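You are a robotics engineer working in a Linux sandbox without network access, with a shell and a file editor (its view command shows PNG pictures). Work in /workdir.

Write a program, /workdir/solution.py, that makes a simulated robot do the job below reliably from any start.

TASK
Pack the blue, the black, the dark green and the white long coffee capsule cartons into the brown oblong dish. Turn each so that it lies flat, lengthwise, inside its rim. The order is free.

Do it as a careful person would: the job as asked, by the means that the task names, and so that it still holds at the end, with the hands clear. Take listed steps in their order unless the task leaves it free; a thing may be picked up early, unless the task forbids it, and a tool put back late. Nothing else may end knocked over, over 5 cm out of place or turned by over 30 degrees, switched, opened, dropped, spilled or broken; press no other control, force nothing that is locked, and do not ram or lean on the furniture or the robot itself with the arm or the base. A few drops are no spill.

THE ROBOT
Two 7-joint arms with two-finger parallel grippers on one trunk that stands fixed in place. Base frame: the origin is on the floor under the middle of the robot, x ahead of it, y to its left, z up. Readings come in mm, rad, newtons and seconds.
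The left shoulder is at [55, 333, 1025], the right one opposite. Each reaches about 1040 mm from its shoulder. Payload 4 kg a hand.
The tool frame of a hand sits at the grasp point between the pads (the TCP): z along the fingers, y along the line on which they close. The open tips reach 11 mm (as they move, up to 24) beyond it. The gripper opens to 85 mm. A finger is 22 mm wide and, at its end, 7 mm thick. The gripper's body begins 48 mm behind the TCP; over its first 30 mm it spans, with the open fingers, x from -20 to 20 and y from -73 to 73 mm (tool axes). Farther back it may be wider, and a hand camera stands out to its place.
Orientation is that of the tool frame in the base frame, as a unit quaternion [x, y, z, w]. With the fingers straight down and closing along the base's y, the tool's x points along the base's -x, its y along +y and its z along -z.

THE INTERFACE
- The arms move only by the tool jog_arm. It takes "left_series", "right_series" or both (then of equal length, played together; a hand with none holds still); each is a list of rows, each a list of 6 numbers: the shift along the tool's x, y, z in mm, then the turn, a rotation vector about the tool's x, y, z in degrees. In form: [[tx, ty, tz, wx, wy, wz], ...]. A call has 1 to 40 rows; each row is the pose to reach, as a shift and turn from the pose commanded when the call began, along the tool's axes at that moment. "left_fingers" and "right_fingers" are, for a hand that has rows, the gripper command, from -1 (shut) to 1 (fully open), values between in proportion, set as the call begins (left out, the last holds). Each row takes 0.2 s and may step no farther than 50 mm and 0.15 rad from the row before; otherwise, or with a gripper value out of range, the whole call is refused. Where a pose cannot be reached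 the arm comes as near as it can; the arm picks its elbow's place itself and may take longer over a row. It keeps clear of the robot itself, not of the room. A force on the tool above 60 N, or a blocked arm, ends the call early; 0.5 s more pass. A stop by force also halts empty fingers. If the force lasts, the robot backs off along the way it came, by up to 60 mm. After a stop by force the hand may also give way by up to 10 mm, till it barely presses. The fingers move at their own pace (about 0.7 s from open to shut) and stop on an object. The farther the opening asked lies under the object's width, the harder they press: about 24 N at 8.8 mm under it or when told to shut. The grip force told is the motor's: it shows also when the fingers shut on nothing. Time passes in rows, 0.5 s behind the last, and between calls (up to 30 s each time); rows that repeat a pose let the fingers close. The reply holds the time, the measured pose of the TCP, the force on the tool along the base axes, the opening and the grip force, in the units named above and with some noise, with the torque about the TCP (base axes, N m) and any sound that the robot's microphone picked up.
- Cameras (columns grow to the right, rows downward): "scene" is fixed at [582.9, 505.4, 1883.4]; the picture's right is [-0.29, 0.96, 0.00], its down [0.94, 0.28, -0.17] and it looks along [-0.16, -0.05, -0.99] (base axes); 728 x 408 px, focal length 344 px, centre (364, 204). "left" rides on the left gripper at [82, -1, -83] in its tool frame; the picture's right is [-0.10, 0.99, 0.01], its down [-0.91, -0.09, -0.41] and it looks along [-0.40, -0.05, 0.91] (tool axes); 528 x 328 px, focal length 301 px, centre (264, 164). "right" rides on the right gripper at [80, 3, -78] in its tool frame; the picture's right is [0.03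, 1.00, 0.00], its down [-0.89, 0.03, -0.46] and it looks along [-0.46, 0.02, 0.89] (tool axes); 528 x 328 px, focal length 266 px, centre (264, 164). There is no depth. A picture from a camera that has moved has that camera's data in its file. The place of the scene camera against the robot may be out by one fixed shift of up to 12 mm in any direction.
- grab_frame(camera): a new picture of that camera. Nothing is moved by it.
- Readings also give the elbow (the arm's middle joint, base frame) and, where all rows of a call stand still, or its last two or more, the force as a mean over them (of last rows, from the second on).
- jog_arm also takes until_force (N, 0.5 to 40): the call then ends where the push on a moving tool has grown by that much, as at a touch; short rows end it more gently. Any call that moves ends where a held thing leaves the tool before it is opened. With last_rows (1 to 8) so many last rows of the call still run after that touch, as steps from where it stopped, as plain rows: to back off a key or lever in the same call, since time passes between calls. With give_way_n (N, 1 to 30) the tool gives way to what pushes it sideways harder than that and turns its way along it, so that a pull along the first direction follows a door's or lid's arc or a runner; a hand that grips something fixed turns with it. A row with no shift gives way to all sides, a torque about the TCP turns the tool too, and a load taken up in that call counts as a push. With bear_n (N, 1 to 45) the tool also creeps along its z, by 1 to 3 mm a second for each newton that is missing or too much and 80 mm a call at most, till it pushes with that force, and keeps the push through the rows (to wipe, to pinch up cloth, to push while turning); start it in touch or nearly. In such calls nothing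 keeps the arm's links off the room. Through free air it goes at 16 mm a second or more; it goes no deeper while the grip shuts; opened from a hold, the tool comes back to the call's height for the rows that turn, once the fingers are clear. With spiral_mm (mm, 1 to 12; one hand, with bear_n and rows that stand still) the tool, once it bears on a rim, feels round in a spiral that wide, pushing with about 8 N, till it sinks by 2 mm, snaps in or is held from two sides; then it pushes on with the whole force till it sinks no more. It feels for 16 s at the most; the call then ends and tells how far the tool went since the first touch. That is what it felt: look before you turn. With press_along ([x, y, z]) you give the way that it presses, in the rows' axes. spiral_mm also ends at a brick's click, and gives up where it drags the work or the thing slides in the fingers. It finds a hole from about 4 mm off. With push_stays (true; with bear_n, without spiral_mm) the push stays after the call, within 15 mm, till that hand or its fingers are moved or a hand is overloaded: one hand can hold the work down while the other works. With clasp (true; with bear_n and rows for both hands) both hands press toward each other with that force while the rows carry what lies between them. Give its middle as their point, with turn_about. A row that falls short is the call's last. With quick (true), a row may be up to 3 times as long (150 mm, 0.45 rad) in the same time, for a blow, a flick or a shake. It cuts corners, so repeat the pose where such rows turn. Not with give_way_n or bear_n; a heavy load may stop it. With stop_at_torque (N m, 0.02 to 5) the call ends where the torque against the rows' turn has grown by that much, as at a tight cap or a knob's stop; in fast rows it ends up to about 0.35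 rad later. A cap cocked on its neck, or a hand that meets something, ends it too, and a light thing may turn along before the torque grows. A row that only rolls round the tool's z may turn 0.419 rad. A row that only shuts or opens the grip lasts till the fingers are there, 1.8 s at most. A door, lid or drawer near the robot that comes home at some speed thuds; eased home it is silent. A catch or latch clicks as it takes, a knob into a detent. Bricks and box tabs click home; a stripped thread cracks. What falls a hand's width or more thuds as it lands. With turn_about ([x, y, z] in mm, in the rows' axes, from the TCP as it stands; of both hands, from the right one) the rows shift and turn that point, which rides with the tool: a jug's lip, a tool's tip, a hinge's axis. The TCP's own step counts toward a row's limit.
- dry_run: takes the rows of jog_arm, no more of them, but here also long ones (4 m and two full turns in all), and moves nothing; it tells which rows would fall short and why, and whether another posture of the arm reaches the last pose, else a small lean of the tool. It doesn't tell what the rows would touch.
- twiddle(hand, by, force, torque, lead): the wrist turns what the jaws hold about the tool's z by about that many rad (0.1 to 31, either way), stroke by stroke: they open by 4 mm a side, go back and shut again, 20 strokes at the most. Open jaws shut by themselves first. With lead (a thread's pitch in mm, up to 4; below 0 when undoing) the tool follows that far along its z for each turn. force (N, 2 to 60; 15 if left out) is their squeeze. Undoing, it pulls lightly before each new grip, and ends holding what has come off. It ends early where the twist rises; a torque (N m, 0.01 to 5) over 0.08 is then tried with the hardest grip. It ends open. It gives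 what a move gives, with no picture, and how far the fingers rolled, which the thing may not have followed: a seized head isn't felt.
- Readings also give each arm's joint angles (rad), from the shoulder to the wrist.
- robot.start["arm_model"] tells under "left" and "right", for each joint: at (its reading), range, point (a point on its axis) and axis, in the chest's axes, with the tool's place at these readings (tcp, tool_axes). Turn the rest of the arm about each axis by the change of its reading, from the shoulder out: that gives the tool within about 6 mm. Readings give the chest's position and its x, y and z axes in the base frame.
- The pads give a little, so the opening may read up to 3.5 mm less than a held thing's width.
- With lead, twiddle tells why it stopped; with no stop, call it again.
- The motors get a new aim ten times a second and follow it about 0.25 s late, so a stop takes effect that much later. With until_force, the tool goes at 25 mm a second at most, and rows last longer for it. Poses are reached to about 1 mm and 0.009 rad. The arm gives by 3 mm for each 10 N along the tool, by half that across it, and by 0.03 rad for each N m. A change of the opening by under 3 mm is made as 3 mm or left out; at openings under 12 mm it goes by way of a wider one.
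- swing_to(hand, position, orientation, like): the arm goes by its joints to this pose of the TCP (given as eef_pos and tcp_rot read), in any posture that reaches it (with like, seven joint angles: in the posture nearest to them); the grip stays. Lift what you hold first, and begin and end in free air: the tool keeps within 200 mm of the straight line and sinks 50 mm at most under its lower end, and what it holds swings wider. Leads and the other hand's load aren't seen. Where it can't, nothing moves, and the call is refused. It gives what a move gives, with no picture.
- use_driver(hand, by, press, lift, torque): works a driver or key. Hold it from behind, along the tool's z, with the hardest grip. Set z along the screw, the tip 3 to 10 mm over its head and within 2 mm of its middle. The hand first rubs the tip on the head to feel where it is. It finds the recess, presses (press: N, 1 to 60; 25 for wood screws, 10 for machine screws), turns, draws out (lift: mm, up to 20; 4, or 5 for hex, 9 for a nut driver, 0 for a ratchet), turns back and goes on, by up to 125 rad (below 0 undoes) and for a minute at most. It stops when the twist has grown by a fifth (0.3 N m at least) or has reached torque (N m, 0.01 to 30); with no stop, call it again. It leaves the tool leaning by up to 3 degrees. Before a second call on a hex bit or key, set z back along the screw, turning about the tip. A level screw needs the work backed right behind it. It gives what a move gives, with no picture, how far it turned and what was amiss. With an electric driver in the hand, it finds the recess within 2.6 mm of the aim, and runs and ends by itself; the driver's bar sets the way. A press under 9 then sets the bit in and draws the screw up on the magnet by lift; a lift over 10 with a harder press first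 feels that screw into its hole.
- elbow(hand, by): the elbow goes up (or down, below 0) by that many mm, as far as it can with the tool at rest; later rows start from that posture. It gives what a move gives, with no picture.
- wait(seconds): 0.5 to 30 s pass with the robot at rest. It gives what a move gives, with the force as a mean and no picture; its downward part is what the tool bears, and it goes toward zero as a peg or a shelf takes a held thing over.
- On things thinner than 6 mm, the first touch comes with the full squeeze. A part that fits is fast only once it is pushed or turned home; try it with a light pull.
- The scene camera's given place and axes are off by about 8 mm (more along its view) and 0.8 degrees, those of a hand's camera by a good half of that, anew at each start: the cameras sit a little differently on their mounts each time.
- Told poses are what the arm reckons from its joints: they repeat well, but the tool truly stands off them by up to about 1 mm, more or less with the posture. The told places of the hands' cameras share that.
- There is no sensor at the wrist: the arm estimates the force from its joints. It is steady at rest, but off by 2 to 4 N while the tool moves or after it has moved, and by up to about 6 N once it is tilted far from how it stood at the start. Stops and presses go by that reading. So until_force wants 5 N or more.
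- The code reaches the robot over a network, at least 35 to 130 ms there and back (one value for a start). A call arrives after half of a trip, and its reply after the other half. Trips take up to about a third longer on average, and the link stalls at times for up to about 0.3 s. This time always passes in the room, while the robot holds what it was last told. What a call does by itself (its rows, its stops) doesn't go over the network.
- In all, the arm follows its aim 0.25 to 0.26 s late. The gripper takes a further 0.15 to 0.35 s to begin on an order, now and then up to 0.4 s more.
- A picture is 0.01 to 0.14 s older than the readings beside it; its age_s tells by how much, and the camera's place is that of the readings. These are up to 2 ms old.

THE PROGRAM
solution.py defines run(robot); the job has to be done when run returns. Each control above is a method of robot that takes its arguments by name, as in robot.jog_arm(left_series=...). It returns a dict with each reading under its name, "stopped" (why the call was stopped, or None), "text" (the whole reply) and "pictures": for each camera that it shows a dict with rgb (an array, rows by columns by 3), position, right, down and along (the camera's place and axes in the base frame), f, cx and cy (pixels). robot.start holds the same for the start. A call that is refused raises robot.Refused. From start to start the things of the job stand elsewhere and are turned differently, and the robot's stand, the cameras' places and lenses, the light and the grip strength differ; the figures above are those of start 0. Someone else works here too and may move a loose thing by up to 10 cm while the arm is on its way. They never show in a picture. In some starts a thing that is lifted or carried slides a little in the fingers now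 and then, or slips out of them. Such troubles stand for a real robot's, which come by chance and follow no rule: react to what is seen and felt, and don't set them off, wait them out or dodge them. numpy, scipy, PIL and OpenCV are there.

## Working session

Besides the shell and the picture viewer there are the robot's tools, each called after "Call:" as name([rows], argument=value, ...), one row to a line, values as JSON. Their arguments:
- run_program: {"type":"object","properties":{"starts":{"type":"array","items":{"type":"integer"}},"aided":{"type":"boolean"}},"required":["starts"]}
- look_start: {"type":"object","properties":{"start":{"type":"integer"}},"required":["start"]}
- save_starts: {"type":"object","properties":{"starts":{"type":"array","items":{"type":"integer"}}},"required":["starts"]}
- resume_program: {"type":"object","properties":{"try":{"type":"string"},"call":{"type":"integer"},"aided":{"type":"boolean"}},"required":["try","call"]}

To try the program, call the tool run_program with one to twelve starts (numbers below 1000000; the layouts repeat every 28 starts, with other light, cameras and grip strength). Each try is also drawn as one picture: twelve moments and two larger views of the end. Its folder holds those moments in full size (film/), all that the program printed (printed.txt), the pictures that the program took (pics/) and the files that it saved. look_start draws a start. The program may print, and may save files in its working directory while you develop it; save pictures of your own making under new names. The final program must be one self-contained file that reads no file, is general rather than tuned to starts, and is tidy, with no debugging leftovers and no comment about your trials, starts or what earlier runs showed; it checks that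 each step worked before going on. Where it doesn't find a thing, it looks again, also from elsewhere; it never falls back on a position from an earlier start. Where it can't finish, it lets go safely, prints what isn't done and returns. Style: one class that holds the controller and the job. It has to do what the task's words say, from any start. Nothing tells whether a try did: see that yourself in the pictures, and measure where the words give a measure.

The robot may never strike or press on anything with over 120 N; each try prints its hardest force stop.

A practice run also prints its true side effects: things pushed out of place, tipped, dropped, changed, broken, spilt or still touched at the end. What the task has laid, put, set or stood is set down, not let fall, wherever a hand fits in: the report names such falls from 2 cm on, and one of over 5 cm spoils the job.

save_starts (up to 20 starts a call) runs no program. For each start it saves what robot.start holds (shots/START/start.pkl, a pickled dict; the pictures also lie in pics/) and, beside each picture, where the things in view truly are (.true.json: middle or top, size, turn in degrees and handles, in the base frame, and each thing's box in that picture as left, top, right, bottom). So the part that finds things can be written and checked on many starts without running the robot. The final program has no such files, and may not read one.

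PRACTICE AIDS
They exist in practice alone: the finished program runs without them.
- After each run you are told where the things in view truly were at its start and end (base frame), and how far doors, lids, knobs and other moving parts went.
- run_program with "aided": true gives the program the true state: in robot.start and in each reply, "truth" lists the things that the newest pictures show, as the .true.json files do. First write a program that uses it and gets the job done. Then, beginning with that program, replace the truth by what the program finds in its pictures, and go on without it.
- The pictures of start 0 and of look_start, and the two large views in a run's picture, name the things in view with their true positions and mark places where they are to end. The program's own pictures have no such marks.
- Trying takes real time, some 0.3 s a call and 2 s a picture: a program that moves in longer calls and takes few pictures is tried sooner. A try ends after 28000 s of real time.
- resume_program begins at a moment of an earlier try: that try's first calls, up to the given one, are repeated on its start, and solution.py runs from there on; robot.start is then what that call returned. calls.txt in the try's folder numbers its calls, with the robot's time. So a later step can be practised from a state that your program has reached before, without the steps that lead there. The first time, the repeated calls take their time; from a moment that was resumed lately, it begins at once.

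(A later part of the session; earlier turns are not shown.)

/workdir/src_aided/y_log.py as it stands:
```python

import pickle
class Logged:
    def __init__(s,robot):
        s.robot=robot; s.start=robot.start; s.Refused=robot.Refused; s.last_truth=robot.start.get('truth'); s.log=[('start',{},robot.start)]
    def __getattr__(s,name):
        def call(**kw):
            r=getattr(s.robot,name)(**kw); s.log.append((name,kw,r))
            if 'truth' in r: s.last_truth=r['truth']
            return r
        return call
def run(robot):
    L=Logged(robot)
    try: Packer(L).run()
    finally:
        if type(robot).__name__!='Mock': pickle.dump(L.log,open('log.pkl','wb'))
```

```bash
cd /workdir && cat src/c_ctl.py
```

```text
# ---------------------------------------------------------------- the robot and its job

class Packer:
    """Controls the arms and cameras and does the packing."""

    def __init__(self, robot):
        self.robot = robot
        self.state = robot.start
        self.arms = {hand: self.measure_arm(hand) for hand in HANDS}
        self.hand = None                # the hand that is at work over the table
        self.table = TABLE_HEIGHT
        self.sizes = {kind: np.array(size) for kind, size in SIZES.items()}
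        self.grasps = dict.fromkeys(HANDS, SIZES["carton"][1] - 3.3)    # openings to ask for a hold
        self.mounts = {}                # corrections of the cameras' told poses
        self.overview = None            # the picture that first showed the dish, until it is searched for cartons
        self.dish = None
        self.cartons = []               # all that are known, but for the one in the hand
        self.held = None                # its pose is told in the tool frame
        self.free_spots = []            # poses on the table from which cartons were taken
        self.doubts = []                # poses that a close picture did not bear out
        self.lookouts = cycle((hand, bearing) for bearing in (45, 0, 75) for hand in HANDS)
        self.setbacks = 0
        self.chance = np.random.default_rng(0)

    def variation(self):
        """A little extra cost that makes an attempt after a setback differ from the one before."""
        return self.chance.uniform(0, 0.3 * min(self.setbacks, 5))

    # ------------------------------------------------------------ arms

    def measure_arm(self, hand):
        model = self.state["arm_model"][hand]
        joints = np.array(model["point"])
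        shoulder = np.r_[joints[0, :2], joints[1, 2]]
        upper, fore, tool = np.linalg.norm(np.diff([shoulder, joints[3], joints[5], model["tcp"]], axis=0), axis=1)
        shoulder = shoulder @ np.array(self.state["chest axes"]) + self.state["chest position"]
        return SimpleNamespace(shoulder=shoulder, upper=upper, fore=fore, tool=tool)

    def tool(self, hand=None):
        return read_pose(self.state, hand or self.hand)

    def opening(self, hand=None):
        return float(np.clip(self.state[f"{hand or self.hand}_width"], 0, OPEN))

    def wrist(self, hand, pose):
        """Where the wrist is for a pose of the tool, seen from the shoulder."""
        arm = self.arms[hand]
        return pose[:3, 3] - arm.tool * pose[:3, 2] - arm.shoulder

    def twist(self, hand, pose):
        """How far the tool is turned against the arm."""
        return wrap(lean_and_yaw(pose)[1] - heading(self.wrist(hand, pose)))

    def twist_between(self, hand, one, other):
        return abs(self.twist(hand, one) - self.twist(hand, other))

    def reaches(self, hand, pose, spare=0.0):
        """Whether the arm reaches a pose within its joints' ranges, its elbow up and over the chairs."""
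        arm, wrist = self.arms[hand], self.wrist(hand, pose)
        span = np.linalg.norm(wrist)
        if not 256 + spare < span < arm.upper + arm.fore - 8 - spare:
            return False
        slope = np.degrees(np.arcsin(wrist[2] / span))
        rise, fall = (np.degrees(np.arccos((a * a + span * span - b * b) / (2 * a * span)))
                      for a, b in ((arm.upper, arm.fore), (arm.fore, arm.upper)))
        forearm = turn("z", heading(wrist)) @ turn("y", 90 - slope + fall)
        bend = forearm[:3, :3].T @ pose[:3, :3]
        return bool(slope + rise > 10 + spare / 3 and -0.4 < bend[2, 2] < 0.99
                    and abs(heading(bend[:, 2])) < 80 and abs(heading(bend[2])) < 165 - spare)

    def within_reach(self, pose):
        """The pose, shifted toward or away from the shoulder if the arm needs that."""
        wrist = self.wrist(self.hand, pose)[:2]
        radius = np.linalg.norm(wrist)
        for distance in np.arange(0, abs(radius - 450), 4.0):
            moved = shift(*(wrist / radius * distance * np.sign(450 - radius))) @ pose
            if self.reaches(self.hand, moved):
                return moved
        return pose

    def between(self, start, goal, speed):
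        """Poses 0.2 s apart along a gentle move that turns the wrist the way its range allows."""
        (lean, yaw), (goal_lean, goal_yaw) = lean_and_yaw(start), lean_and_yaw(goal)
        bearing, goal_bearing = (heading(self.wrist(self.hand, pose)) for pose in (start, goal))
        swing = wrap(goal_yaw - goal_bearing) - wrap(yaw - bearing) + wrap(goal_bearing - bearing)
        angle = abs(swing) + np.linalg.norm(goal_lean - lean)
        count = 1 + int(1.35 * max(apart(start, goal) / (0.2 * speed), angle / 8.4))
        time = np.arange(1, count + 1) / count
        return [tool_pose(start[:3, 3] + (goal - start)[:3, 3] * part,
                          lean + (goal_lean - lean) * part, yaw + swing * part)
                for part in 0.3 * time + 0.7 * time ** 2 * (3 - 2 * time)]

    def jog(self, rows, opening=None, **options):
        options[f"{self.hand}_series"] = np.asarray(rows, float).tolist()
        if opening is not None:
            options[f"{self.hand}_fingers"] = float(2 * opening / OPEN - 1)
        self.state = self.robot.jog_arm(**options)
        if self.held and not self.holds():
            carton = self.unload()
            carton.exact = False
            raise RuntimeError(f"the {carton.colour} carton slipped from the fingers")

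    def move(self, *goals, speed=220.0, opening=None, **options):
        """Lead the tool through these poses; tell whether it arrived."""
        poses = [self.tool()]
        for goal in goals:
            poses += self.between(poses[-1], goal, speed)
        for first in range(1, len(poses), 39):
            rows = poses[first - (first > 1):first + 39]
            self.jog([step_between(self.tool(), pose) for pose in rows], opening, **options)
            error = step_between(self.tool(), rows[-1])
            if self.state["stopped"] or np.linalg.norm(error[:3]) > 11 or np.linalg.norm(error[3:]) > 3:
                return False
        return True

    def set_fingers(self, opening):
        self.jog([[0] * 6], opening)

    def raised(self, pose, height):
        """The pose, raised until the hand and its load are at least that far over the table."""
        points = hand_corners(40.0)
        if self.held:
            points = np.vstack([points, body_points(self.held)])
        return shift(z=max(0.0, self.table + height - apply(pose, points)[:, 2].min())) @ pose

    def travel(self, goal, height=CRUISE, opening=None):
        """Go up to a height over the table, across and down to the goal."""
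        if not self.held:
            self.unwind(goal)
        start = self.tool()
        first, last = (self.within_reach(self.raised(pose, height)) for pose in (start, goal))
        route = [first] if apart(start, first) > 8 else []
        across = self.between(first, last, 200.0)
        nearest = min(across, key=lambda pose: np.linalg.norm(self.wrist(self.hand, pose)[:2]))
        wrist = self.wrist(self.hand, nearest)[:2]
        if np.linalg.norm(wrist) < 270 and min(apart(nearest, first), apart(nearest, last)) > 60:
            route.append(shift(*(wrist * (330 / np.linalg.norm(wrist) - 1))) @ nearest)
        route += [last, goal] if apart(last, goal) > 8 else [goal]
        if not self.move(*route, opening=opening):
            raise RuntimeError(f"the {self.hand} hand did not arrive")
        if apart(self.tool(), goal) > 3:
            self.move(goal)

    def fly(self, goal):
        """Move between the table and the trunk, over the chairs' backs."""
        start, end = (self.within_reach(shift(z=max(0.0, OVER_CHAIRS - pose[2, 3])) @ pose)
                      for pose in (self.tool(), goal))
        self.move(start, end, opening=OPEN)

    def park(self, hand):
        """Draw a hand back to its own side, high up."""
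        self.hand = hand
        shoulder = self.arms[hand].shoulder
        twist = np.clip(self.twist(hand, self.tool()), -140, 140)
        self.fly(shift(*shoulder[:2], OVER_CHAIRS + 30) @ turn("z", 25 * np.sign(shoulder[1])) @ shift(340)
                 @ turn("z", twist) @ DOWN)
        self.hand = None

    def unwind(self, goal):
        """If the shoulder has come to bend backward, which costs reach, turn it round near the trunk."""
        hand = self.hand
        if self.state[f"{hand}_joint angles"][1] > -0.35:
            return
        self.park(hand)
        self.hand = hand
        with suppress(self.robot.Refused):
            self.state = self.robot.elbow(hand=hand, by=150)
        angles = self.state[f"{hand}_joint angles"]
        with suppress(self.robot.Refused):
            self.state = self.robot.swing_to(
                hand=hand, position=self.state[f"{hand}_eef_pos"], orientation=self.state[f"{hand}_tcp_rot"],
                like=[0.0, 0.1, wrap(angles[2] - angles[0], 2 * np.pi), *angles[3:]])
        self.fly(goal)

    def use(self, hand, goal):
        """Bring a hand in toward a pose over the table, after the other has left."""
        if self.hand != hand:
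            self.park(HANDS[1 - HANDS.index(hand)])
            self.hand = hand
            self.fly(goal)

    def nearer_hand(self, pose):
        return min(HANDS, key=lambda hand: np.linalg.norm(self.arms[hand].shoulder - pose[:3, 3]))

    def clearance(self, points, ignore=None):
        """The least distance from these points to the table, the dish and the cartons."""
        distances = [points[:, 2] - self.table, dish_distance(local(self.dish.pose, points), self.dish.size)]
        distances += [box_distance(local(carton.pose, points), carton.size / 2)
                      for carton in self.cartons if carton is not ignore]
        return np.min(distances)

    # ------------------------------------------------------------ cameras

    def camera(self, name, picture):
        """A picture's camera: its lens, its told pose and its corrected pose."""
        told = shift(*picture["position"])
        told[:3, :3] = Rotation.from_matrix(np.c_[picture["right"], picture["down"], picture["along"]]).as_matrix()
        return SimpleNamespace(name=name, told=told, camera=told @ self.mounts.get(name, np.eye(4)),
                               focal=picture["f"], centre=np.array([picture["cx"], picture["cy"]]) - 0.5,
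                               covered=np.zeros(np.shape(picture["rgb"])[:2], np.uint8))

    def picture(self, name):
        """Take a picture and prepare it for matching, with the robot and its load masked."""
        picture = self.robot.grab_frame(camera=name)["pictures"][name]
        view = self.camera(name, picture)
        view.lab = cv2.cvtColor(np.asarray(picture["rgb"], np.float32) / 255, cv2.COLOR_RGB2Lab)
        view.lab[..., 1:] *= 1.5
        view.edges = edge_maps(view.lab, 3 if name == "scene" else 5)
        view.lines = line_segments(view.lab)
        for hand in HANDS if name == "scene" else (name,):
            arm, tool = self.arms[hand], self.tool(hand)
            for low, high in hand_boxes(self.opening(hand))[:None if name == "scene" else 8]:
                cover(view, apply(tool, box_points(low, high)))
            if name == "scene":
                ball = box_points((-1, -1, -1), (1, 1, 1), 0.9)
                ball *= 56 / np.linalg.norm(ball, axis=1, keepdims=True)
                chain = [arm.shoulder - [0, 0, 240], arm.shoulder, np.array(self.state[f"{hand}_elbow"]),
                         arm.shoulder + self.wrist(hand, tool), tool[:3, 3] - 150 * tool[:3, 2]]
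                for one, other in zip(chain, chain[1:]):
                    cover(view, np.vstack([one + ball, other + ball]))
        if self.held:
            cover(view, apply(self.tool(), body_points(self.held, 4.0, 20.0)))
        return view

    def viewpoints(self, hand, thing):
        """Tool poses from which a hand's camera sees a thing well, each with a cost."""
        view = self.camera(hand, self.robot.start["pictures"][hand])
        view.camera = np.linalg.inv(read_pose(self.robot.start, hand)) @ view.camera
        for low, high in hand_boxes(OPEN)[:8]:
            cover(view, box_points(low, high))
        ray = view.camera[:3, 2] - 0.1 * view.camera[:3, 1]
        ray /= np.linalg.norm(ray)
        outline = OUTLINES[thing.kind]
        border = apply(thing.pose, outline.unit[outline.upper] * (thing.size / 2 + [20, 15, 0]))
        bearing = heading(thing.pose[:3, 3] - self.arms[hand].shoulder)
        found = []
        for out, aside, twist, distance in product((0, 13, 26, 39, 52), (0, -18, 18),
                                                   range(-150, 151, 30), (290, 350, 410, 480)):
            pose = turn("z", bearing) @ turn("y", -out) @ turn("x", aside) @ turn("z", twist) @ DOWN
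            pose[:3, 3] = thing.pose[:3, 3] - pose[:3, :3] @ (view.camera[:3, 3] + distance * ray)
            radius = np.linalg.norm(self.wrist(hand, pose)[:2])
            if (pose[2, 3] < self.table + CRUISE + 25 or not self.reaches(hand, pose, 10) or radius < 250
                    or np.linalg.norm((pose - thing.pose)[:2, 3]) > 200):
                continue
            hidden = 1 - lookup(view, project(view, local(pose, border)))[2].mean()
            slant = np.degrees(np.arccos(np.clip(-pose[2, :3] @ ray, -1, 1)))
            cost = 12 * hidden + distance / 120 + (slant / 28) ** 2 + (out + abs(aside)) / 80
            cost += max(0.0, 370 - radius) / 50
            found.append(SimpleNamespace(cost=cost + self.variation(), pose=pose, ray=pose[:3, :3] @ ray))
        return found

    def spread_views(self, hand, thing, next_pose):
        """Two viewpoints on a thing from different sides; to calibrate, four that turn the camera as well."""
        options = self.viewpoints(hand, thing)
        if not options:
            self.forget(thing)
            raise RuntimeError(f"the {thing.kind} is too far away to be looked at")
        costs = np.array([option.cost for option in options])
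        poses = np.array([option.pose for option in options])
        twists = np.array([self.twist_between(hand, pose, next_pose) for pose in poses])
        chosen = [np.argmin(costs + twists / 80)]
        if hand in self.mounts:
            parallax = np.array([np.linalg.norm(option.ray - options[chosen[0]].ray) for option in options])
            chosen.append(np.argmin(costs + twists / 50 - 10 * np.minimum(parallax, 0.4)))
        while hand not in self.mounts and len(chosen) < 4:
            axes = np.c_[poses[:, :3, 0], 2.5 * poses[:, :3, 2]]
            chosen.append(np.argmin(costs - 4 * np.linalg.norm(axes[:, None] - axes[chosen], axis=2).min(1)))
        route = sorted(poses[chosen], key=lambda pose: self.twist(hand, pose))
        return min(route, route[::-1], key=lambda way: self.twist_between(hand, way[0], self.tool(hand)))

    # ------------------------------------------------------------ keeping track of things

    def knows_dish(self):
        return bool(self.dish and self.dish.score)

    def forget(self, thing):
        thing.score = 0.0
        self.cartons = [carton for carton in self.cartons if carton is not thing]

    def over_dish(self, points):
        return (np.abs(local(self.dish.pose, points)[..., :2]) < self.dish.size[:2] / 2).all(-1)

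    def resting(self, pose):
        """A carton's pose once it lies flat on what is under it, the dish's floor or the table."""
        return laid(pose, self.table + WALL * self.over_dish(pose[:3, 3]) + self.sizes["carton"][2] / 2)

    def is_packed(self, carton):
        """Whether a carton lies flat on the dish's floor, lengthwise and inside the rim."""
        corners, half = local(self.dish.pose, body_points(carton)), self.dish.size / 2
        return bool(carton.exact and (np.abs(corners[:, :2]) < half[:2]).all()
                    and corners[:, 2].max() < WALL - half[2] + carton.size[2] + 5
                    and abs(carton.pose[:3, 0] @ self.dish.pose[:3, 1]) < 0.12)

    def note_dish(self, dish):
        """Take a sighting of the dish as true. What lies in it has gone along; its y points away from the robot."""
        if self.dish:
            moved = facing(dish.pose, self.dish.pose[:3, 1]) @ np.linalg.inv(self.dish.pose)
            for carton in filter(self.is_packed, self.cartons):
                carton.pose = moved @ carton.pose
        dish.pose = facing(dish.pose, dish.pose[:3, 3] - self.arms[self.nearer_hand(dish.pose)].shoulder)
        self.dish = dish

    def note_carton(self, carton, most):
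        """Take a sighting of a carton as true, unless enough are known or something else is in its place."""
        if len(self.cartons) < most and self.clearance(body_points(carton, -8.0, 10.0)) > 0:
            self.cartons.append(carton)

    def cartons_on_table(self, views):
        size = self.sizes["carton"]
        poses = guesses(views, size, [(self.table, self.table)])
        found = find(views, "carton", size, poses[~self.over_dish(poses[:, :3, 3])], [self.dish], ON_LEVEL, 12)
        return [carton for carton in found if carton.score > 0.68]

    def could_rest(self, carton, ignore):
        """Whether a carton pierces nothing and is borne up: both halves, or outside the dish at least one."""
        core = box_points(5 - carton.size / 2, carton.size / 2 - 5, 5.0)
        borne = [self.clearance(apply(shift(z=-13) @ carton.pose, core[end * core[:, 0] > 0]), ignore) < 0
                 for end in (-1, 1)]
        outside = not self.over_dish(apply(carton.pose, core)).any()
        return self.clearance(apply(carton.pose, core), ignore) > 0 and (any(borne) if outside else all(borne))

    def strayed(self, views, missed, others):
        """Sightings of a carton near the place where it is missed, however it lies or leans among the others."""
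        size = self.sizes["carton"]
        rests = self.table + np.array(list(product((3, 17, 31, 44, 57, 72, 90), repeat=2)))
        poses = near(guesses(views, size, rests, rolls=(-20, 0, 20), shortest=0.4), missed.pose, 200)
        for other in others:
            poses = poses[box_distance(local(other.pose, poses[:, :3, 3]), other.size / 2) > 10]
        screens, found = [self.dish] + others, []
        for carton in find(views, "carton", size, poses, screens, ANY_WAY, 20):
            flat = self.resting(carton.pose)
            if abs(carton.pose[2, 3] - flat[2, 3]) + abs(carton.pose[2, 0]) * size[0] / 2 < 10:
                carton = match(views, "carton", size, flat, screens, ON_LEVEL)
            if (carton.score > 0.7 and carton.colour not in [other.colour for other in others]
                    and self.could_rest(carton, missed)):
                found.append(carton)
        return found

    def survey(self, view):
        """Add what is still unknown from a picture that shows much of the table, if only roughly."""
        size = self.sizes["dish"]
        found = find([view], "dish", size, guesses([view], size, [(self.table, self.table)]), [], ON_LEVEL, 3)
        if found and found[0].score > 0.6:
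            if not self.knows_dish():
                self.note_dish(found[0])
                self.overview = view
            elif view.name == "scene" and apart(found[0].pose, self.dish.pose) < 70:
                view.camera = shift(*(self.dish.pose - found[0].pose)[:2, 3]) @ view.camera
                self.mounts["scene"] = np.linalg.inv(view.told) @ view.camera
        if self.knows_dish() and self.dish.exact:
            self.overview = None
            for carton in self.cartons_on_table([view]):
                self.note_carton(carton, len(COLOURS))

    def search(self):
        """Swing an arm elsewhere, which frees what it hid, and look around from high up."""
        hand, bearing = next(self.lookouts)
        shoulder = self.arms[hand].shoulder
        pose = (shift(*shoulder[:2], OVER_CHAIRS + 60) @ turn("z", bearing * np.sign(shoulder[1])) @ shift(480)
                @ turn("y", -45) @ DOWN)
        self.use(hand, pose)
        self.fly(pose)
        for name in ("scene", hand):
            self.survey(self.picture(name))

    def calibrate(self, views, thing):
        """Find how a camera sits on its hand; the first time, also the table's height and the dish's size."""
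        size = self.sizes[thing.kind]
        rests = self.table + np.array([(-10, -10), (0, 0), (10, 10)])
        used, sightings = [], []
        for view in views:
            place, radius = (sightings[0].pose, 28) if sightings else (thing.pose, 160)
            found = find([view], thing.kind, size, near(guesses([view], size, rests), place, radius), [], ANY_LEVEL, 3)
            if found and found[0].score > 0.7:
                used.append(view)
                sightings.append(found[0])
        if len(used) < 3:
            self.forget(thing)
            raise RuntimeError(f"the {thing.kind} is not where it was seen")
        mount, size, pose = adjust(used, sightings, self.table + size[2] / 2, 1.5 if self.mounts else 30.0)
        if min(support([view], thing.kind, size, pose[None], [])[0][0] for view in used) < 0.6:
            raise RuntimeError(f"the pictures of the {thing.kind} disagree")
        if not self.mounts:
            self.table, self.sizes[thing.kind], thing.pose = pose[2, 3] - size[2] / 2, size, pose
        self.mounts[self.hand] = mount
        for view in views:
            view.camera = view.told @ mount

    def follow_dish(self, views):
        size = self.sizes["dish"]
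        poses = np.concatenate([guesses(views, size, [(self.table, self.table)]), [self.dish.pose]])
        found = find(views, "dish", size, poses, list(filter(self.is_packed, self.cartons)), ON_LEVEL[:6] + (0,), 3)
        if not found or found[0].score < 0.6:
            self.forget(self.dish)
            raise RuntimeError("the dish is not where it was seen")
        self.note_dish(found[0])

    def follow_cartons(self, views, subject):
        """Weigh what was known of the cartons against new pictures; return those that they show in full."""
        most = len(COLOURS) - bool(self.held)
        known = self.cartons
        on_table = self.cartons_on_table(views)
        rivals = [(carton.score, carton, most) for carton in on_table]
        for carton in known:
            others = [other for other in known if other is not carton and other.exact]
            seen = match(views, "carton", self.sizes["carton"], carton.pose, [self.dish] + others, ON_LEVEL)
            packed, plausible = self.is_packed(carton), self.lies_on_table(carton) and seen.score > 0.5
            if packed and subject.kind != "dish":
                rivals.append((2.0, carton, most))
            elif carton is not subject and not packed and (seen.in_sight < 0.7 or plausible):
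                rivals.append((0.75 if carton.exact else 0.6, carton, most))
            else:
                if carton.exact and seen.score > (0.5 if packed else 0.68):
                    seen.colour = carton.colour
                    rivals.append((seen.score + 0.05, seen, most))
                if not any(merit > 0.85 and apart(other.pose, carton.pose) < 25 for merit, other, _ in rivals):
                    others += [other for other in on_table if other.score > 0.85]
                    rivals += [(other.score - 0.07, other, len(known)) for other in self.strayed(views, carton, others)]
        self.cartons = []
        for _, carton, limit in sorted(rivals, key=lambda rival: -rival[0]):
            self.note_carton(carton, limit)
        return [carton for carton in self.cartons if carton.in_sight > 0.75 and all(carton is not k for k in known)]

    def look(self, hand, thing, next_pose=None):
        """Look at a thing from several sides; return the cartons that were seen in full."""
        views = []
        for pose in self.spread_views(hand, thing, self.tool(hand) if next_pose is None else next_pose):
            self.use(hand, pose)
            self.travel(self.within_reach(self.raised(pose, CRUISE)), opening=None if self.held else OPEN)
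            views.append(self.picture(hand))
        if hand not in self.mounts:
            self.calibrate(views, thing)
        if thing.kind == "dish":
            self.follow_dish(views)
        return self.follow_cartons(views, thing)

    def confirm(self, thing):
        """Whether a thing is still in its place, by a close picture; a second look from outside outweighs that."""
        screens = [other for other in [self.dish] + self.cartons if other is not thing]
        seen = match([self.picture(self.hand)], thing.kind, thing.size, thing.pose, screens, SLIGHTLY)
        step = step_between(thing.pose, seen.pose)
        if (seen.weakest_side > 0.4 and np.hypot(*step[:2]) < 5 and abs(step[5]) < 2.5
                or any(apart(pose, thing.pose) < 4 for pose in self.doubts)):
            return True
        self.doubts.append(thing.pose)
        return False
```

```bash
cd /workdir && cat src/d_job.py src/e_end.py src/y_log.py src/x_drop.py
```

```text
    # ------------------------------------------------------------ planning

    def open_lane(self, ignore=None):
        """The nearest strip of the dish's floor, between cartons and walls, that takes shut fingers.

        It runs from low to high along the dish's y, which points away from the robot. Its slack tells
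        how far the cartons on the low (-1) and on the high side (1) can be slid toward their wall."""
        half = self.dish.size[1] / 2 - WALL
        inside = [carton for carton in self.cartons if carton is not ignore and self.over_dish(carton.pose[:3, 3])]
        inside.sort(key=lambda carton: carton.pose[:3, 3] @ self.dish.pose[:3, 1])
        taken = [local(self.dish.pose, body_points(carton))[:, 1] for carton in inside]
        lows = [-half] + [across.max() for across in taken]
        highs = [across.min() for across in taken] + [half]
        widths = [carton.size[1] for carton in inside]
        k = int(np.argmax(np.minimum(np.subtract(highs, lows), PUSH_GAP - 6)))
        return SimpleNamespace(low=lows[k], high=highs[k], is_last=len(inside) + 1 >= len(COLOURS),
                               beside={-1: inside[:k][::-1], 1: inside[k:]},
                               slack={-1: half + lows[k] - sum(widths[:k]), 1: half - highs[k] - sum(widths[k:])})

    def slots(self, carton):
        """Poses in the dish, the best first, where a carton leaves room for the fingers."""
        lane = self.open_lane(carton)
        spare = lane.high - lane.low - carton.size[1]
        if lane.is_last and spare > 2 * GAP - 5:
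            gaps = [spare / 2, max(spare / 2, spare - GAP + 2)]
        elif spare >= GAP + PUSH_GAP:
            gaps = np.linspace(GAP, spare - PUSH_GAP, 2 + int((spare - GAP - PUSH_GAP) / 15))
        else:
            gaps = []
        return [self.resting(self.dish.pose @ shift(y=lane.high - gap - carton.size[1] / 2)) for gap in gaps]

    def spots(self, carton):
        """Poses on the table where a carton can be laid down to be gripped anew."""
        room = box_points(-carton.size / 2 - [8, GAP, -15], carton.size / 2 + [8, GAP, 0], 8.0)
        return [spot for spot in self.free_spots if self.clearance(apply(spot, room), carton) > 0]

    def plan_place(self, hand, carton, grip, targets, opening, spare=0.0):
        """The cheapest (cost, tool pose) pairs that lay a carton, held by this grip, on one of the targets."""
        points = hand_points(opening + 8)
        options = [(rank / 4 + abs(roll) / 3, target @ turn("z", end) @ turn("x", roll), roll)
                   for (rank, target), end, roll in product(enumerate(targets), (0, 180), range(-16, 17, 4))]
        found = []
        for cost, target, roll in sorted(options, key=lambda option: option[0]):
            if found and cost > found[0][0] + 0.01:
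                break
            pose = shift(z=carton.size[1] / 2 * np.sin(np.radians(abs(roll)))) @ target @ grip
            if (self.reaches(hand, pose, spare) and self.reaches(hand, shift(z=HOVER) @ pose, spare)
                    and self.clearance(apply(pose, points), carton) > spare / 2):
                found.append((cost, pose))
        return found

    def grips(self, hand, carton):
        """Ways to hold a carton, as (cost, tool pose in the carton's frame, opening), the best first.

        To reach farther, the hand takes it nearer to one end, leans along it (pitch) or across it (roll)."""
        shoulder = local(carton.pose, self.arms[hand].shoulder)
        length, width, height = carton.size
        found = []
        for end, offset, pitch, roll, flip in product((1, -1), (0, 0.1, 0.2, 0.3, 0.4), (0, 10, 18, 26, 34, 42, 50),
                                                      range(0, 25, 4), (0, 180)):
            cos, sin = np.cos(np.radians([pitch, roll])), np.sin(np.radians([pitch, roll]))
            opening = width * (cos[1] + sin[1] * 0.7) + (18 if roll < 10 else 12)
            depth = tip_length(width) * cos[0] + 11 * sin[0]
            over_table = depth + ((opening / 2 + 7) * sin[1] + 4 - height / 2) / cos[1]
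            deep = height / 2 + 2 - pitch / 10
            over_rim = height / 2 + max(2.0, 17 - 19 * cos[0] + 12 * sin[0]) if pitch < 40 else deep
            cost = 3 * offset + 12 * offset ** 2 + pitch / 30 + (pitch / 30) ** 2 + roll / 6 + (roll / 11) ** 3
            for rise in {max(over_table, deep), max(over_table, over_rim)}:
                grip = (turn("x", -np.sign(shoulder[1]) * roll) @ shift(end * offset * length, 0, rise)
                        @ turn("y", end * pitch) @ turn("z", flip) @ DOWN)
                found.append((cost + rise / 100 + self.variation(), grip, opening))
        return sorted(found, key=lambda option: option[0])

    @staticmethod
    def squared(grip):
        """A grip after the pads have rolled the carton square to themselves."""
        return turn("x", -wrap(heading(grip[1:3, 1]), 180)) @ grip

    @staticmethod
    def backed_off(carton, grip, distance):
        """The pose from which the fingers slide down beside a carton to a grip."""
        way = np.cross(grip[:3, 1], [1.0, 0, 0])
        return carton.pose @ shift(*(way * np.sign(way[2]) * distance)) @ grip

    def plan_pick(self, hand, carton, targets, spare):
        """The cheapest grip by which a hand both takes a carton and lays it on one of the targets."""
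        body = np.vstack([box_points(low, high, 15.0) for low, high in hand_boxes(40.0)[8:]])
        best = None
        for cost, grip, wide in self.grips(hand, carton) if targets else ():
            if best and cost > best.cost:
                break
            pose, above = carton.pose @ grip, self.backed_off(carton, grip, APPROACH)
            if not (self.reaches(hand, pose, spare) and self.reaches(hand, above, spare)):
                continue
            opening = next((width for width in (wide, wide - 4, wide - 8)
                            if self.clearance(apply(pose, hand_points(width)), carton) > spare / 2), None)
            if opening is None or box_distance(apply(grip, body), carton.size / 2).min() < 8:
                continue
            for extra, place in self.plan_place(hand, carton, self.squared(grip), targets, carton.size[1], spare):
                best = cheapest([best, SimpleNamespace(
                    action=self.carry, cost=cost + extra + self.twist_between(hand, pose, place) / 400,
                    hand=hand, carton=carton, pose=pose, grip=grip, opening=opening, targets=targets)])
        return best

    def presser(self, hand, carton, point):
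        """The most upright pose of shut fingers that press down on a point at the height of a carton's lid."""
        bearing = heading(point - self.arms[hand].shoulder)
        for lean in range(10, 59, 3):
            pose = shift(*point) @ turn("z", bearing) @ turn("y", -lean) @ DOWN @ shift(11, 0, -tip_length(0))
            if self.reaches(hand, shift(z=-6) @ pose, 4) and self.clearance(apply(pose, hand_points(0.0)), carton) > 3:
                return pose
        return None

    def plan_drag(self, hand, carton, spare):
        """The cheapest way to draw a carton to a better place, over ground that is known to be table."""
        ground = np.vstack([[pose[:3, 3] for pose in self.free_spots + [carton.pose]], body_points(self.dish, -70.0),
                            *(other.pose[:3, 3] for other in self.cartons if other.exact)])
        hull = cv2.convexHull(ground[:, :2].astype(np.float32))
        home = self.arms[self.nearer_hand(self.dish.pose)].shoulder
        start, points = carton.pose, body_points(carton, -2.0, 8.0)
        plans = []
        for direction in range(0, 360, 30):
            step = DRAG * turn("z", direction)[:3, 0]
            rear = (start @ shift(0, -10 * step @ start[:3, 1] / DRAG, carton.size[2] / 2))[:3, 3]
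            first, last = (self.presser(hand, carton, point) for point in (rear, rear + step))
            if (first is None or last is None
                    or cv2.pointPolygonTest(hull, tuple((start[:3, 3] + step)[:2].tolist()), True) < -10
                    or min(self.clearance(points + part * step, carton) for part in (0.25, 0.5, 0.75, 1.1)) < 1):
                continue
            carton.pose = shift(*step) @ start
            then = self.plan_pick(hand, carton, self.slots(carton), spare)
            cost = then.cost if then else 20 + np.linalg.norm(carton.pose[:3, 3] - home) / 50
            carton.pose = start
            plans.append(SimpleNamespace(action=self.drag, cost=cost + 5, hand=hand, carton=carton,
                                         pose=first, last=last, step=step))
        return cheapest(plans)

    def plan(self, hand, carton, spare):
        """How a hand gets a carton into the dish or, where that is awkward, to a better place on the table."""
        best = self.plan_pick(hand, carton, self.slots(carton), spare)
        if not best or best.cost > 9:
            elsewhere = [spot for spot in self.spots(carton) if apart(spot, carton.pose) > 40]
            aside = self.plan_pick(hand, carton, elsewhere, spare)
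            if aside:
                aside.cost += 10
            best = cheapest([best, aside, self.lies_on_table(carton) and self.plan_drag(hand, carton, spare)])
        if best and hand != self.hand:
            best.cost += 5
        return best

    def lies_on_table(self, carton):
        return carton.pose[2, 3] < self.table + carton.size[2] / 2 + 3

    def pusher(self, across, yaw, clear_of_cartons):
        """The most upright pose of shut fingers at a place across the dish, low enough to push."""
        points = hand_points(0.0)
        for pitch, roll in sorted(product(range(-42, 43, 6), range(-30, 31, 5)), key=lambda lean: np.hypot(*lean)):
            height = WALL - self.dish.size[2] / 2 + 24 + abs(pitch) / 8
            pose = (self.dish.pose @ shift(0, across, height) @ turn("x", roll) @ turn("y", pitch)
                    @ turn("z", yaw) @ DOWN @ shift(z=-12))
            if self.reaches(self.hand, pose) and self.reaches(self.hand, shift(z=50) @ pose):
                placed = apply(pose, points)
                if (self.clearance(placed) if clear_of_cartons
                        else dish_distance(local(self.dish.pose, placed), self.dish.size).min()) > 1.5:
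                    return pose
        return None

    def plan_push(self, start, end):
        """Poses of the tool at both ends of a push across the dish."""
        options = [(self.pusher(start, yaw, True), self.pusher(end, yaw, False)) for yaw in (0, 90, 180, 270)]
        return min((poses for poses in options if poses[0] is not None and poses[1] is not None), default=None,
                   key=lambda poses: self.twist_between(self.hand, poses[0], self.tool()) + 2000 * poses[0][2, 2])

    # ------------------------------------------------------------ handling

    def holds(self):
        """Whether something of a carton's width is squeezed between the fingers."""
        width = self.sizes["carton"][1]
        return width - 5.5 < self.opening() < 1.35 * width and self.state[f"{self.hand}_grasp_force"] > 2

    def grasp(self):
        """Shut the fingers on a carton, anew if the force shows that they press too lightly or too hard."""
        width = self.sizes["carton"][1]
        for attempt in range(3):
            if attempt:
                self.set_fingers(self.opening() + 5)
            asked = self.grasps[self.hand]
            self.set_fingers(asked)
            if not self.holds():
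                return False
            stiffness = np.clip(self.state[f"{self.hand}_grasp_force"] / max(self.opening() - asked - 0.5, 1), 2.6, 9)
            self.grasps[self.hand] = min(self.opening(), width - 0.7) - 0.5 - GRIP / stiffness
            if abs(self.grasps[self.hand] - asked) * stiffness < 3:
                break
        return True

    def unload(self):
        """Note that the held carton now lies under the hand."""
        carton, self.held = self.held, None
        carton.pose = self.resting(self.tool() @ carton.pose)
        self.cartons.append(carton)
        self.dish.exact = False
        return carton

    def pick(self, plan):
        carton = plan.carton
        above = self.backed_off(carton, plan.grip, APPROACH)
        self.travel(above, opening=plan.opening)
        try:
            if not self.confirm(carton):
                raise RuntimeError(f"the {carton.colour} carton has moved")
            if not self.move(plan.pose, until_force=8):
                raise RuntimeError("the fingers met something on their way down")
            if not self.confirm(carton):
                raise RuntimeError(f"the {carton.colour} carton has moved")
            if not self.grasp():
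                self.set_fingers(plan.opening)
                raise RuntimeError(f"the fingers missed the {carton.colour} carton")
            if self.lies_on_table(carton) and plan.cost < 9:
                self.free_spots.insert(0, carton.pose)
            self.forget(carton)
            carton.pose = np.linalg.inv(self.squared(np.linalg.inv(carton.pose) @ self.tool()))
            carton.taken_at = plan.pose
            self.held = carton
        finally:
            self.move(above, speed=100.0)

    def release(self):
        """Open the fingers just enough and draw them up off the carton."""
        self.unload()
        self.set_fingers(self.opening() + 8)
        self.move(shift(z=APPROACH) @ self.tool(), speed=100.0)

    def lay(self, targets):
        """Set the held carton down on one of the targets, feeling for the floor; tell whether that worked."""
        options = self.plan_place(self.hand, self.held, np.linalg.inv(self.held.pose), targets, self.opening())
        if not options:
            return False
        pose = min(options, key=lambda option: self.twist_between(self.hand, option[1], self.tool()))[1]
        self.travel(shift(z=HOVER) @ pose, height=CARRY)
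        if self.over_dish(targets[0][:3, 3]) and not self.confirm(self.dish):
            return False
        self.move(shift(z=-6) @ pose, until_force=6)
        if self.tool()[2, 3] > pose[2, 3] + 20:
            self.move(shift(z=HOVER) @ pose, speed=100.0)
            return False
        self.release()
        return True

    def carry(self, plan):
        self.pick(plan)
        if self.lay(plan.targets):
            return
        self.look(self.hand, self.dish)
        if not self.lay(self.slots(self.held)):
            raise RuntimeError(f"the {self.held.colour} carton could not be laid in")

    def put_back(self):
        """Lay the held carton on a free spot of the table or, failing that, where it was taken."""
        if not self.lay(self.spots(self.held)):
            self.travel(shift(z=HOVER) @ self.held.taken_at, height=CARRY)
            self.move(shift(z=-6) @ self.held.taken_at, until_force=6)
            self.release()

    def drag(self, plan):
        """Draw a carton over the table by a light push on its lid, toward the rear so that it doesn't tip."""
        self.travel(shift(z=30) @ plan.pose, opening=0.0)
        self.move(shift(z=-6) @ plan.pose, until_force=6)
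        on_lid = apart(self.tool(), plan.pose) < 8
        if on_lid:
            self.move(shift(z=(self.tool() - plan.pose)[2, 3] - 3) @ plan.last, speed=40.0)
        self.move(shift(z=40) @ self.tool(), speed=100.0)
        if not on_lid:
            raise RuntimeError("the fingers met something on their way down")
        plan.carton.pose, plan.carton.exact = shift(*plan.step) @ plan.carton.pose, False

    def make_room(self):
        """Slide the cartons in the dish together against a long wall, with shut fingers."""
        lane = self.open_lane()
        side = max(lane.slack, key=lane.slack.get)
        face = lane.high if side > 0 else lane.low
        start = face - side * min(FINGER + 6, (lane.high - lane.low) / 2)
        for stroke in np.arange(lane.slack[side] - 3, 4, -8.0):
            poses = self.plan_push(start, face + side * (stroke - FINGER + 1))
            if poses:
                break
        else:
            raise RuntimeError("no room can be made in the dish")
        self.travel(shift(z=50) @ poses[0], opening=0.0)
        if not self.confirm(self.dish):
            raise RuntimeError("the dish has moved")
        if not self.move(poses[0], until_force=7):
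            self.move(shift(z=50) @ poses[0], speed=100.0)
            raise RuntimeError("the fingers met something on their way down")
        self.move(poses[1], until_force=9)
        front = side * face + stroke - apart(self.tool(), poses[1])
        for carton in lane.beside[side]:
            along, across, _ = local(self.dish.pose, carton.pose[:3, 3])
            if front + carton.size[1] / 2 > side * across:
                carton.pose = self.resting(self.dish.pose @ shift(along, side * (front + carton.size[1] / 2)))
            front += carton.size[1]
        self.dish.exact = False
        back = shift(*(-side * 4 * self.dish.pose[:3, 1])) @ self.tool()
        self.move(back, shift(z=50) @ back, speed=100.0)

    # ------------------------------------------------------------ the job

    def loose(self):
        """The cartons to be packed next: one that lies on or in something goes before all others."""
        cartons = [carton for carton in self.cartons if not self.is_packed(carton)]
        if all(map(self.lies_on_table, cartons)):
            return cartons
        return [max(cartons, key=lambda carton: carton.pose[2, 3])]

    def fetch(self, cartons):
        """Choose the handiest carton, take a close look at it and move it."""
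        plan = cheapest(self.plan(hand, carton, 4) for carton in cartons for hand in HANDS)
        sought = plan.carton if plan else cartons[self.setbacks % len(cartons)]
        hand = plan.hand if plan else self.nearer_hand(sought.pose)
        seen = self.look(hand, sought, plan.pose if plan else None)
        due = [carton for carton in self.loose() if any(carton is other for other in seen)]
        carton = min(due, key=lambda carton: apart(carton.pose, sought.pose), default=None)
        if not carton or apart(carton.pose, sought.pose) > 130:
            raise RuntimeError("a carton is not where it was seen")
        plan = self.plan(hand, carton, 4) or self.plan(hand, carton, 0)
        if not plan:
            raise RuntimeError(f"the fingers can't get at the {carton.colour} carton")
        plan.action(plan)

    def find_missing(self):
        """Look for the things that aren't known: by the scene camera and, with nothing else to do, from elsewhere."""
        idle = not self.loose()
        if not (idle and self.setbacks):
            self.survey(self.overview if self.overview and self.knows_dish() else self.picture("scene"))
        if not self.knows_dish() or self.dish.exact and not self.loose():
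            self.search()

    def step(self):
        """Do what is due next; tell whether all cartons were seen to be packed."""
        if self.held:
            self.put_back()
        if not self.knows_dish():
            self.find_missing()
            if not self.knows_dish():
                raise RuntimeError("the dish is not to be seen")
        main = self.nearer_hand(self.dish.pose)
        if not self.dish.exact:
            at_hand = self.hand in self.mounts and self.viewpoints(self.hand, self.dish)
            self.look(self.hand if at_hand else main, self.dish)
        if len(self.cartons) < len(COLOURS):
            self.find_missing()
        cartons = self.loose()
        if not cartons and len(self.cartons) < len(COLOURS):
            self.cartons.append(SimpleNamespace(kind="carton", colour="missing", size=self.sizes["carton"],
                                                pose=self.resting(self.dish.pose), exact=False))
            raise RuntimeError("a carton is not to be seen on the table; it may lie in the dish")
        if not cartons:
            return True
        if self.slots(cartons[0]) or not self.lies_on_table(cartons[0]):
            self.fetch(cartons)
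        elif self.hand != main:
            self.look(main, self.dish)
        else:
            self.make_room()
        return False

    def finish(self):
        """Set down what is still held, draw the hand back and tell how things stand."""
        with suppress(RuntimeError, self.robot.Refused):
            if self.held:
                self.move(shift(z=self.table - self.tool()[2, 3]) @ self.tool(), until_force=6)
                self.release()
            if self.hand:
                self.park(self.hand)
        packed = [carton.colour for carton in self.cartons if self.is_packed(carton)]
        if len(packed) == len(COLOURS):
            print("Done: all four cartons lie flat and lengthwise in the dish.")
        else:
            print("Not done. Cartons not packed:", ", ".join(colour for colour in COLOURS if colour not in packed))

    def run(self):
        for _ in range(MOST_STEPS):
            try:
                if self.step():
                    break
            except (RuntimeError, self.robot.Refused) as trouble:
                print(f"Setback: {trouble}.")
                self.setbacks += 1
                if self.setbacks >= MOST_SETBACKS:
                    break
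                if self.dish:
                    self.dish.exact = False
        self.finish()


def run(robot):
    Packer(robot).run()


import pickle, time as _time, traceback
class Logged:
    def __init__(s,robot):
        s.robot=robot; s.start=robot.start; s.Refused=robot.Refused; s.truth=robot.start.get('truth'); s.log=[('start',{},robot.start)]
    def __getattr__(s,name):
        def call(**kw):
            r=getattr(s.robot,name)(**kw); s.log.append((name,kw,r))
            if 'truth' in r and name=='grab_frame': s.truth=r['truth']
            return r
        return call
def f0(a): return '['+' '.join('%.0f'%x for x in a)+']'
class Debug(Packer):
    out=None
    def say(s,*a): print('%6.1f #%d'%(s.state['time'],len(s.robot.log)-1),*a,file=s.out,flush=True)
    def desc(s,c):
        o='%s%s%s y%.0f'%((c.colour or '-')[:3],'' if c.exact else '~',f0(c.pose[:3,3]),heading(c.pose[:3,0]))
        if c.pose[2,2]<.999: o+=' t%.0f'%np.degrees(np.arccos(c.pose[2,2]))
        o+=' s%.2f'%getattr(c,'score',0)
        tr=[np.add(x['top'],[0,0,21.5]) if c.kind=='dish' else x['centre'] for x in s.robot.truth or [] if ('top' in x if c.kind=='dish' else 'coffee' in x['name'])]
        if tr: o+=' e'+f0(min((local(c.pose,np.array(x)) for x in tr),key=np.linalg.norm))
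        return o+('P' if c.kind=='carton' and s.is_packed(c) else '')
    def world(s): return ' | '.join(s.desc(c) for c in [s.dish]+s.cartons if c)
    def look(s,hand,thing,next_pose=None):
        s.keep(); r=super().look(hand,thing,next_pose); s.keep(); s.say('look',hand,thing.kind,s.world()); return r
    def survey(s,view):
        super().survey(view); s.say('survey',view.name,s.world())
    def strayed(s,views,missed,others):
        r=super().strayed(views,missed,others); s.say('  strayed',s.desc(missed),'->',' | '.join(s.desc(c) for c in r[:3])); return r
    def confirm(s,thing):
        r=super().confirm(thing)
        if s.held and s.robot.truth:
            P=s.tool()@s.held.pose; x=min((x for x in s.robot.truth if 'coffee' in x['name']),key=lambda x:np.linalg.norm(x['centre']-P[:3,3]))
            s.say('  held',f0(local(P,np.array(x['centre']))),'tilt',x['tilt'],'grip',f0(np.linalg.inv(s.held.pose)[:3,3]))
        if not r: s.say('  UNCONFIRMED',s.desc(thing))
        return r
    def carry(s,p):
        s.say('carry',p.hand,s.desc(p.carton),'cost %.1f'%p.cost,f0(p.grip[:3,3]),f0(lean_and_yaw(p.grip)[0]),'open %.0f'%p.opening,'' if s.over_dish(p.targets[0][:3,3]) else 'ASIDE'); super().carry(p)
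    def unwind(s,goal):
        n=len(s.robot.log); a=s.state[s.hand+'_joint angles']; super().unwind(goal)
        if len(s.robot.log)>n: s.say('UNWIND',a[:3],[(c[0],c[2][s.hand+'_joint angles'][:3]) for c in s.robot.log[n:]])
    def drag(s,p):
        s.say('DRAG',s.desc(p.carton),f0(p.step),'cost %.1f'%p.cost); super().drag(p)
    def make_room(s):
        l=s.open_lane(); s.say('push',f0([l.low,l.high])); super().make_room()
    def release(s):
        P=s.tool()@s.held.pose; s.say('release dz %.1f open %.1f F %.0f'%((P-s.resting(P))[2,3],s.opening(),s.state[s.hand+'_grasp_force']),'' if s.state['stopped'] else 'NOSTOP'); super().release()
    states={}
    def keep(s): s.states[len(s.robot.log)-1]=pickle.dumps({k:(getattr(s,k) if k!='state' else {a:b for a,b in s.state.items() if a!='pictures'}) for k in ('state','hand','table','sizes','mounts','dish','cartons','held','free_spots','doubts','setbacks')})
    def step(s):
        try: return super().step()
        except Exception as e:
            s.say('SETBACK',e,'/',(s.state['stopped'] or '')[:70],[l[:150] for l in s.state['text'].split('\n') if 'reach' in l or 'heard' in l]); raise
    def finish(s):
        super().finish(); s.say('END',s.world(),'cpu %.0f'%_time.process_time())
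def run(robot):
    L=Logged(robot); Debug.out=open('debug.txt','w')
    try: Debug(L).run()
    finally: pickle.dump(L.log,open('log.pkl','wb')); pickle.dump(Debug.states,open('states.pkl','wb'))
class Debug(Debug):
    n=0; rng=None
    def lay(s,targets):
        if s.rng is None:
            s.rng=np.random.default_rng(int(s.robot.start['pictures']['scene']['rgb'].sum())); s.when=s.rng.integers(1,5)
        s.n+=1
        if s.n==s.when:
            g=np.linalg.inv(s.held.pose); now=s.tool()@s.held.pose
            for k in range(50):
                off=s.rng.uniform(-1,1,3)*[110,110,50]
                P=facing(s.dish.pose@shift(off[0],off[1],145)@turn('z',off[2]),now[:3,1])@g
                if s.reaches(s.hand,P,4): break
            s.say('DROP',s.n,f0(off)); s.travel(P,height=CARRY); s.set_fingers(45)
        return super().lay(targets)
```

```bash
cd /workdir && cat t16.py dbg.sh && ls runs | tail -30 && W=330 ./dbg.sh runs/013_start144 | head -90
```

```text
from rp import *
def setup(p,i):
    R=Replay('runs/'+p); S=pickle.load(open('runs/'+p+'/states.pkl','rb')); P=Packer(R)
    k=max(k for k in S if k<i); P.__dict__.update(pickle.loads(S[k])); after=pickle.loads(S[i]); P.mounts=after['mounts']; P.table=after['table']; P.sizes=after['sizes']
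    idx=[j for j in R.pics if k<j<=i]; return R,P,idx,[R.view(P,j) for j in idx]
def err(R,i,pose):
    tr=[np.array(x['centre']) for j in (i,i-2) for x in R.L[j][2].get('truth',[]) if 'coffee' in x['name']]
    return min((local(pose,x) for x in tr),key=np.linalg.norm) if tr else np.zeros(3)+999
if __name__=='__main__':
  ims=[]
  for a in sys.argv[1:]:
    p,i=a.split(':'); i=int(i); R,P,idx,views=setup(p,i); P.follow_dish(views)
    missed=P.cartons[-1]; others=P.cartons[:-1]; size=P.sizes['carton']
    rests = P.table + np.array(list(product((3, 17, 31, 44, 57, 72, 90), repeat=2)))
    poses = near(guesses(views, size, rests, rolls=(-20, 0, 20), shortest=0.4), missed.pose, 200)
    print(a,len(poses),[x for x in R.L[i][2]['truth'] if 'coffee' in x['name'] and x['centre'][2]>P.table+30])
    f=find(views,'carton',size,poses,[P.dish]+others,ANY_WAY,20)
    for c in f[:7]:
        core = box_points(5 - c.size / 2, c.size / 2 - 5, 5.0)
        print('%.2f'%c.score,c.colour,err(R,i,c.pose),np.degrees(np.arcsin(c.pose[2,:2])),P.could_rest(c,missed),P.clearance(apply(c.pose,core),missed),[P.clearance(apply(shift(z=-13) @ c.pose, core[end * core[:, 0] > 0]), missed) for end in (-1,1)])
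    for j,v in zip(idx,views):
        im=R.image(j); draw(im,v,'carton',size,f[0].pose,(0,255,0)); ims.append(im)
  cv2.imwrite('v/a.png',np.vstack([np.hstack(ims[k:k+2]) for k in range(0,len(ims),2)]))
#!/bin/sh
for d in "$@"; do echo "== $d"; grep -v -e ' look ' -e ' survey ' $d/debug.txt | grep -v 'held \[-\?[0-3] -\?[0-3] -\?[0-4]\] tilt [0-2] ' | grep -v 'release dz -\?[0-3]\.[0-9] open 3[45]' | cut -c1-${W:-230}; done
010_start132
010_start134
011_start124
011_start126
011_start130
011_start131
012_start112
012_start113
012_start114
012_start115
012_start118
012_start119
012_start123
012_start128
012_start135
012_start137
012_start138
012_start139
013_start140
013_start141
013_start142
013_start144
013_start147
013_start148
013_start149
013_start151
013_start152
013_start153
013_start155
013_start157
== runs/013_start144
  37.8 #15 carry right blu[159 -771 775] y67 s1.00 e[1 1 2] cost 0.2 [0 0 20] [0 0] open 55 
  57.8 #24 SETBACK the blue carton slipped from the fingers / stopped in row 4 (right hand): the held thing left the tool; the comma []
  79.7 #32 carry right blu[162 -771 775] y67 s1.00 e[1 0 2] cost 0.3 [0 0 20] [0 0] open 55 
  94.7 #37 SETBACK the fingers met something on their way down /  []
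 111.5 #45 carry right dar[687 -138 775] y-118 s0.99 e[-0 -1 2] cost 0.7 [0 0 20] [0 0] open 55 
 153.7 #64   strayed blu[162 -771 775] y67 s1.00 e[-71 20 2] -> 
 153.7 #64 carry right blu[116 -830 775] y67 s0.97 e[1 0 2] cost 0.3 [0 0 20] [0 0] open 55 
 166.0 #70 DROP 2 [15 -87 -46]
 171.2 #72 SETBACK the blue carton slipped from the fingers /  ['heard: thud']
 177.5 #76   strayed blu~[438 -579 781] y98 s0.00 e[17 -44 31] -> 
 188.6 #81 carry right whi[386 -928 775] y-56 s0.99 e[-1 0 2] cost 0.5 [0 0 20] [0 0] open 55 
 212.3 #95 SETBACK the dish is not where it was seen /  []
 242.3 #108 carry right whi[387 -928 775] y-56 s1.01 e[-1 0 2] cost 0.7 [-26 0 20] [0 0] open 55 
 253.1 #114 SETBACK the white carton slipped from the fingers / stopped in row 4 (right hand): the held thing left the tool; the comma []
 273.5 #123 carry right whi[386 -924 775] y-56 s1.00 e[-1 1 2] cost 0.4 [0 0 20] [0 0] open 55 
 298.8 #137 SETBACK the dish is not where it was seen /  []
 307.3 #139 release dz 7.9 open 35.2 F 16 
 326.9 #151 carry right whi[386 -924 775] y-56 s0.97 e[-1 -1 2] cost 0.6 [0 0 20] [0 0] open 55 
 354.2 #165   strayed dar[511 -445 781] y-35 s0.96 e[-1 0 2]P -> 
 363.1 #169 SETBACK the white carton could not be laid in /  []
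 371.1 #171 release dz 9.5 open 35.2 F 16 
 391.9 #182 carry right whi[386 -926 775] y-55 s1.00 e[-2 1 2] cost 0.6 [0 0 20] [0 0] open 55 
 419.9 #196   strayed dar[512 -446 781] y-35 s0.92 e[-1 0 2]P -> 
 429.6 #200 SETBACK the white carton could not be laid in /  []
 458.9 #213 carry right whi[384 -926 775] y-55 s1.01 e[-0 1 2] cost 0.9 [26 0 20] [0 0] open 55 
 473.7 #221   held [-0 0 -3] tilt 4 grip [26 0 20]
 482.5 #227   strayed dar[511 -446 781] y-34 s0.97 e[0 1 2]P -> 
 489.7 #229   held [0 0 -8] tilt 9 grip [26 0 20]
 491.9 #231 SETBACK the white carton could not be laid in /  []
 500.2 #233 release dz 6.0 open 35.2 F 16 
 522.2 #244 carry right whi[384 -925 775] y-55 s0.99 e[-0 -0 2] cost 0.3 [0 0 20] [0 0] open 55 
 533.3 #250 SETBACK the white carton slipped from the fingers / stopped in row 4 (right hand): the held thing left the tool; the comma []
 550.8 #259 carry right whi[380 -928 775] y-55 s0.96 e[-1 1 2] cost 0.4 [0 0 20] [0 0] open 55 
 575.2 #273   strayed dar[512 -445 781] y-35 s0.94 e[-1 -0 2]P -> 
 583.8 #277 SETBACK the white carton could not be laid in /  []
 591.9 #279 release dz 6.4 open 35.2 F 15 
 610.2 #290 carry right whi[379 -929 775] y125 s1.00 e[1 -0 2] cost 0.8 [0 0 20] [0 0] open 55 
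 635.2 #304   strayed dar[511 -446 781] y-35 s0.91 e[-0 1 2]P -> 
 641.6 #306   held [0 0 -13] tilt 4 grip [-1 0 20]
 643.8 #308 SETBACK the white carton could not be laid in /  []
 652.2 #311 release dz 18.8 open 35.2 F 16 
 673.5 #322 carry right whi[378 -929 775] y125 s1.00 e[1 -1 2] cost 0.6 [0 0 20] [0 0] open 55 
 686.6 #329 SETBACK the white carton slipped from the fingers / stopped in row 6 (right hand): the held thing left the tool; the comma ['heard: thud']
 702.6 #338   strayed whi~[381 -914 775] y126 s0.00 e[-9 65 2] -> 
 702.6 #338 carry right whi[334 -960 775] y126 s0.95 e[1 -0 2] cost 0.7 [0 0 20] [0 0] open 55 
 720.0 #346   held [1 0 -2] tilt 90 grip [0 0 20]
 727.1 #352 SETBACK the dish is not where it was seen /  []
 736.0 #354 release dz 14.3 open 35.2 F 16 
 755.1 #365 carry right whi[331 -957 775] y126 s1.00 e[1 -1 2] cost 0.7 [26 0 20] [0 0] open 55 
 769.1 #372 SETBACK the white carton slipped from the fingers / stopped in row 13 (right hand): the held thing left the tool; the comm ['heard: thud']
 775.3 #376   strayed whi~[422 -673 775] y138 s0.00 e[-31 66 2] -> blu[484 -555 812] y-65 t14 s0.97 e[0 -1 -0] | blu[484 -556 812] y115 t14 s0.97 e[0 1 -0] | blu[484 -556 812] y115 t14 s0.97 e[0 1 0]
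 783.3 #380 carry right blu[484 -557 812] y-65 t14 s0.99 e[-1 -0 -0] cost 0.5 [0 0 20] [0 0] open 55 
 813.3 #395 push [-104 -17]
 837.4 #408 carry right whi[399 -743 775] y135 s0.98 e[-0 -1 2] cost 0.8 [0 0 20] [0 10] open 55 
 851.9 #416   held [-0 -0 -5] tilt 90 grip [-0 -0 20]
 855.6 #417 release dz 7.2 open 35.2 F 16 
 864.3 #423 push [-104 -35]
 890.8 #436 carry right bla[814 -464 775] y-124 s0.90 e[1 -1 2] cost 2.5 [0 -1 18] [4 18] open 55 
 928.2 #452 END bro[476 -497 784] y-35 s0.90 e[-1 2 2] | blu[504 -459 781] y-35 s0.93 e[0 -0 2]P | bla[443 -547 781] y-35 s0.90 e[-2 1 2]P | dar[523 -429 781] y-35 s0.87 e[-1 0 2]P | whi[484 -490 781] y-35 s0.85 e[-1 1 2]P cpu 117
```

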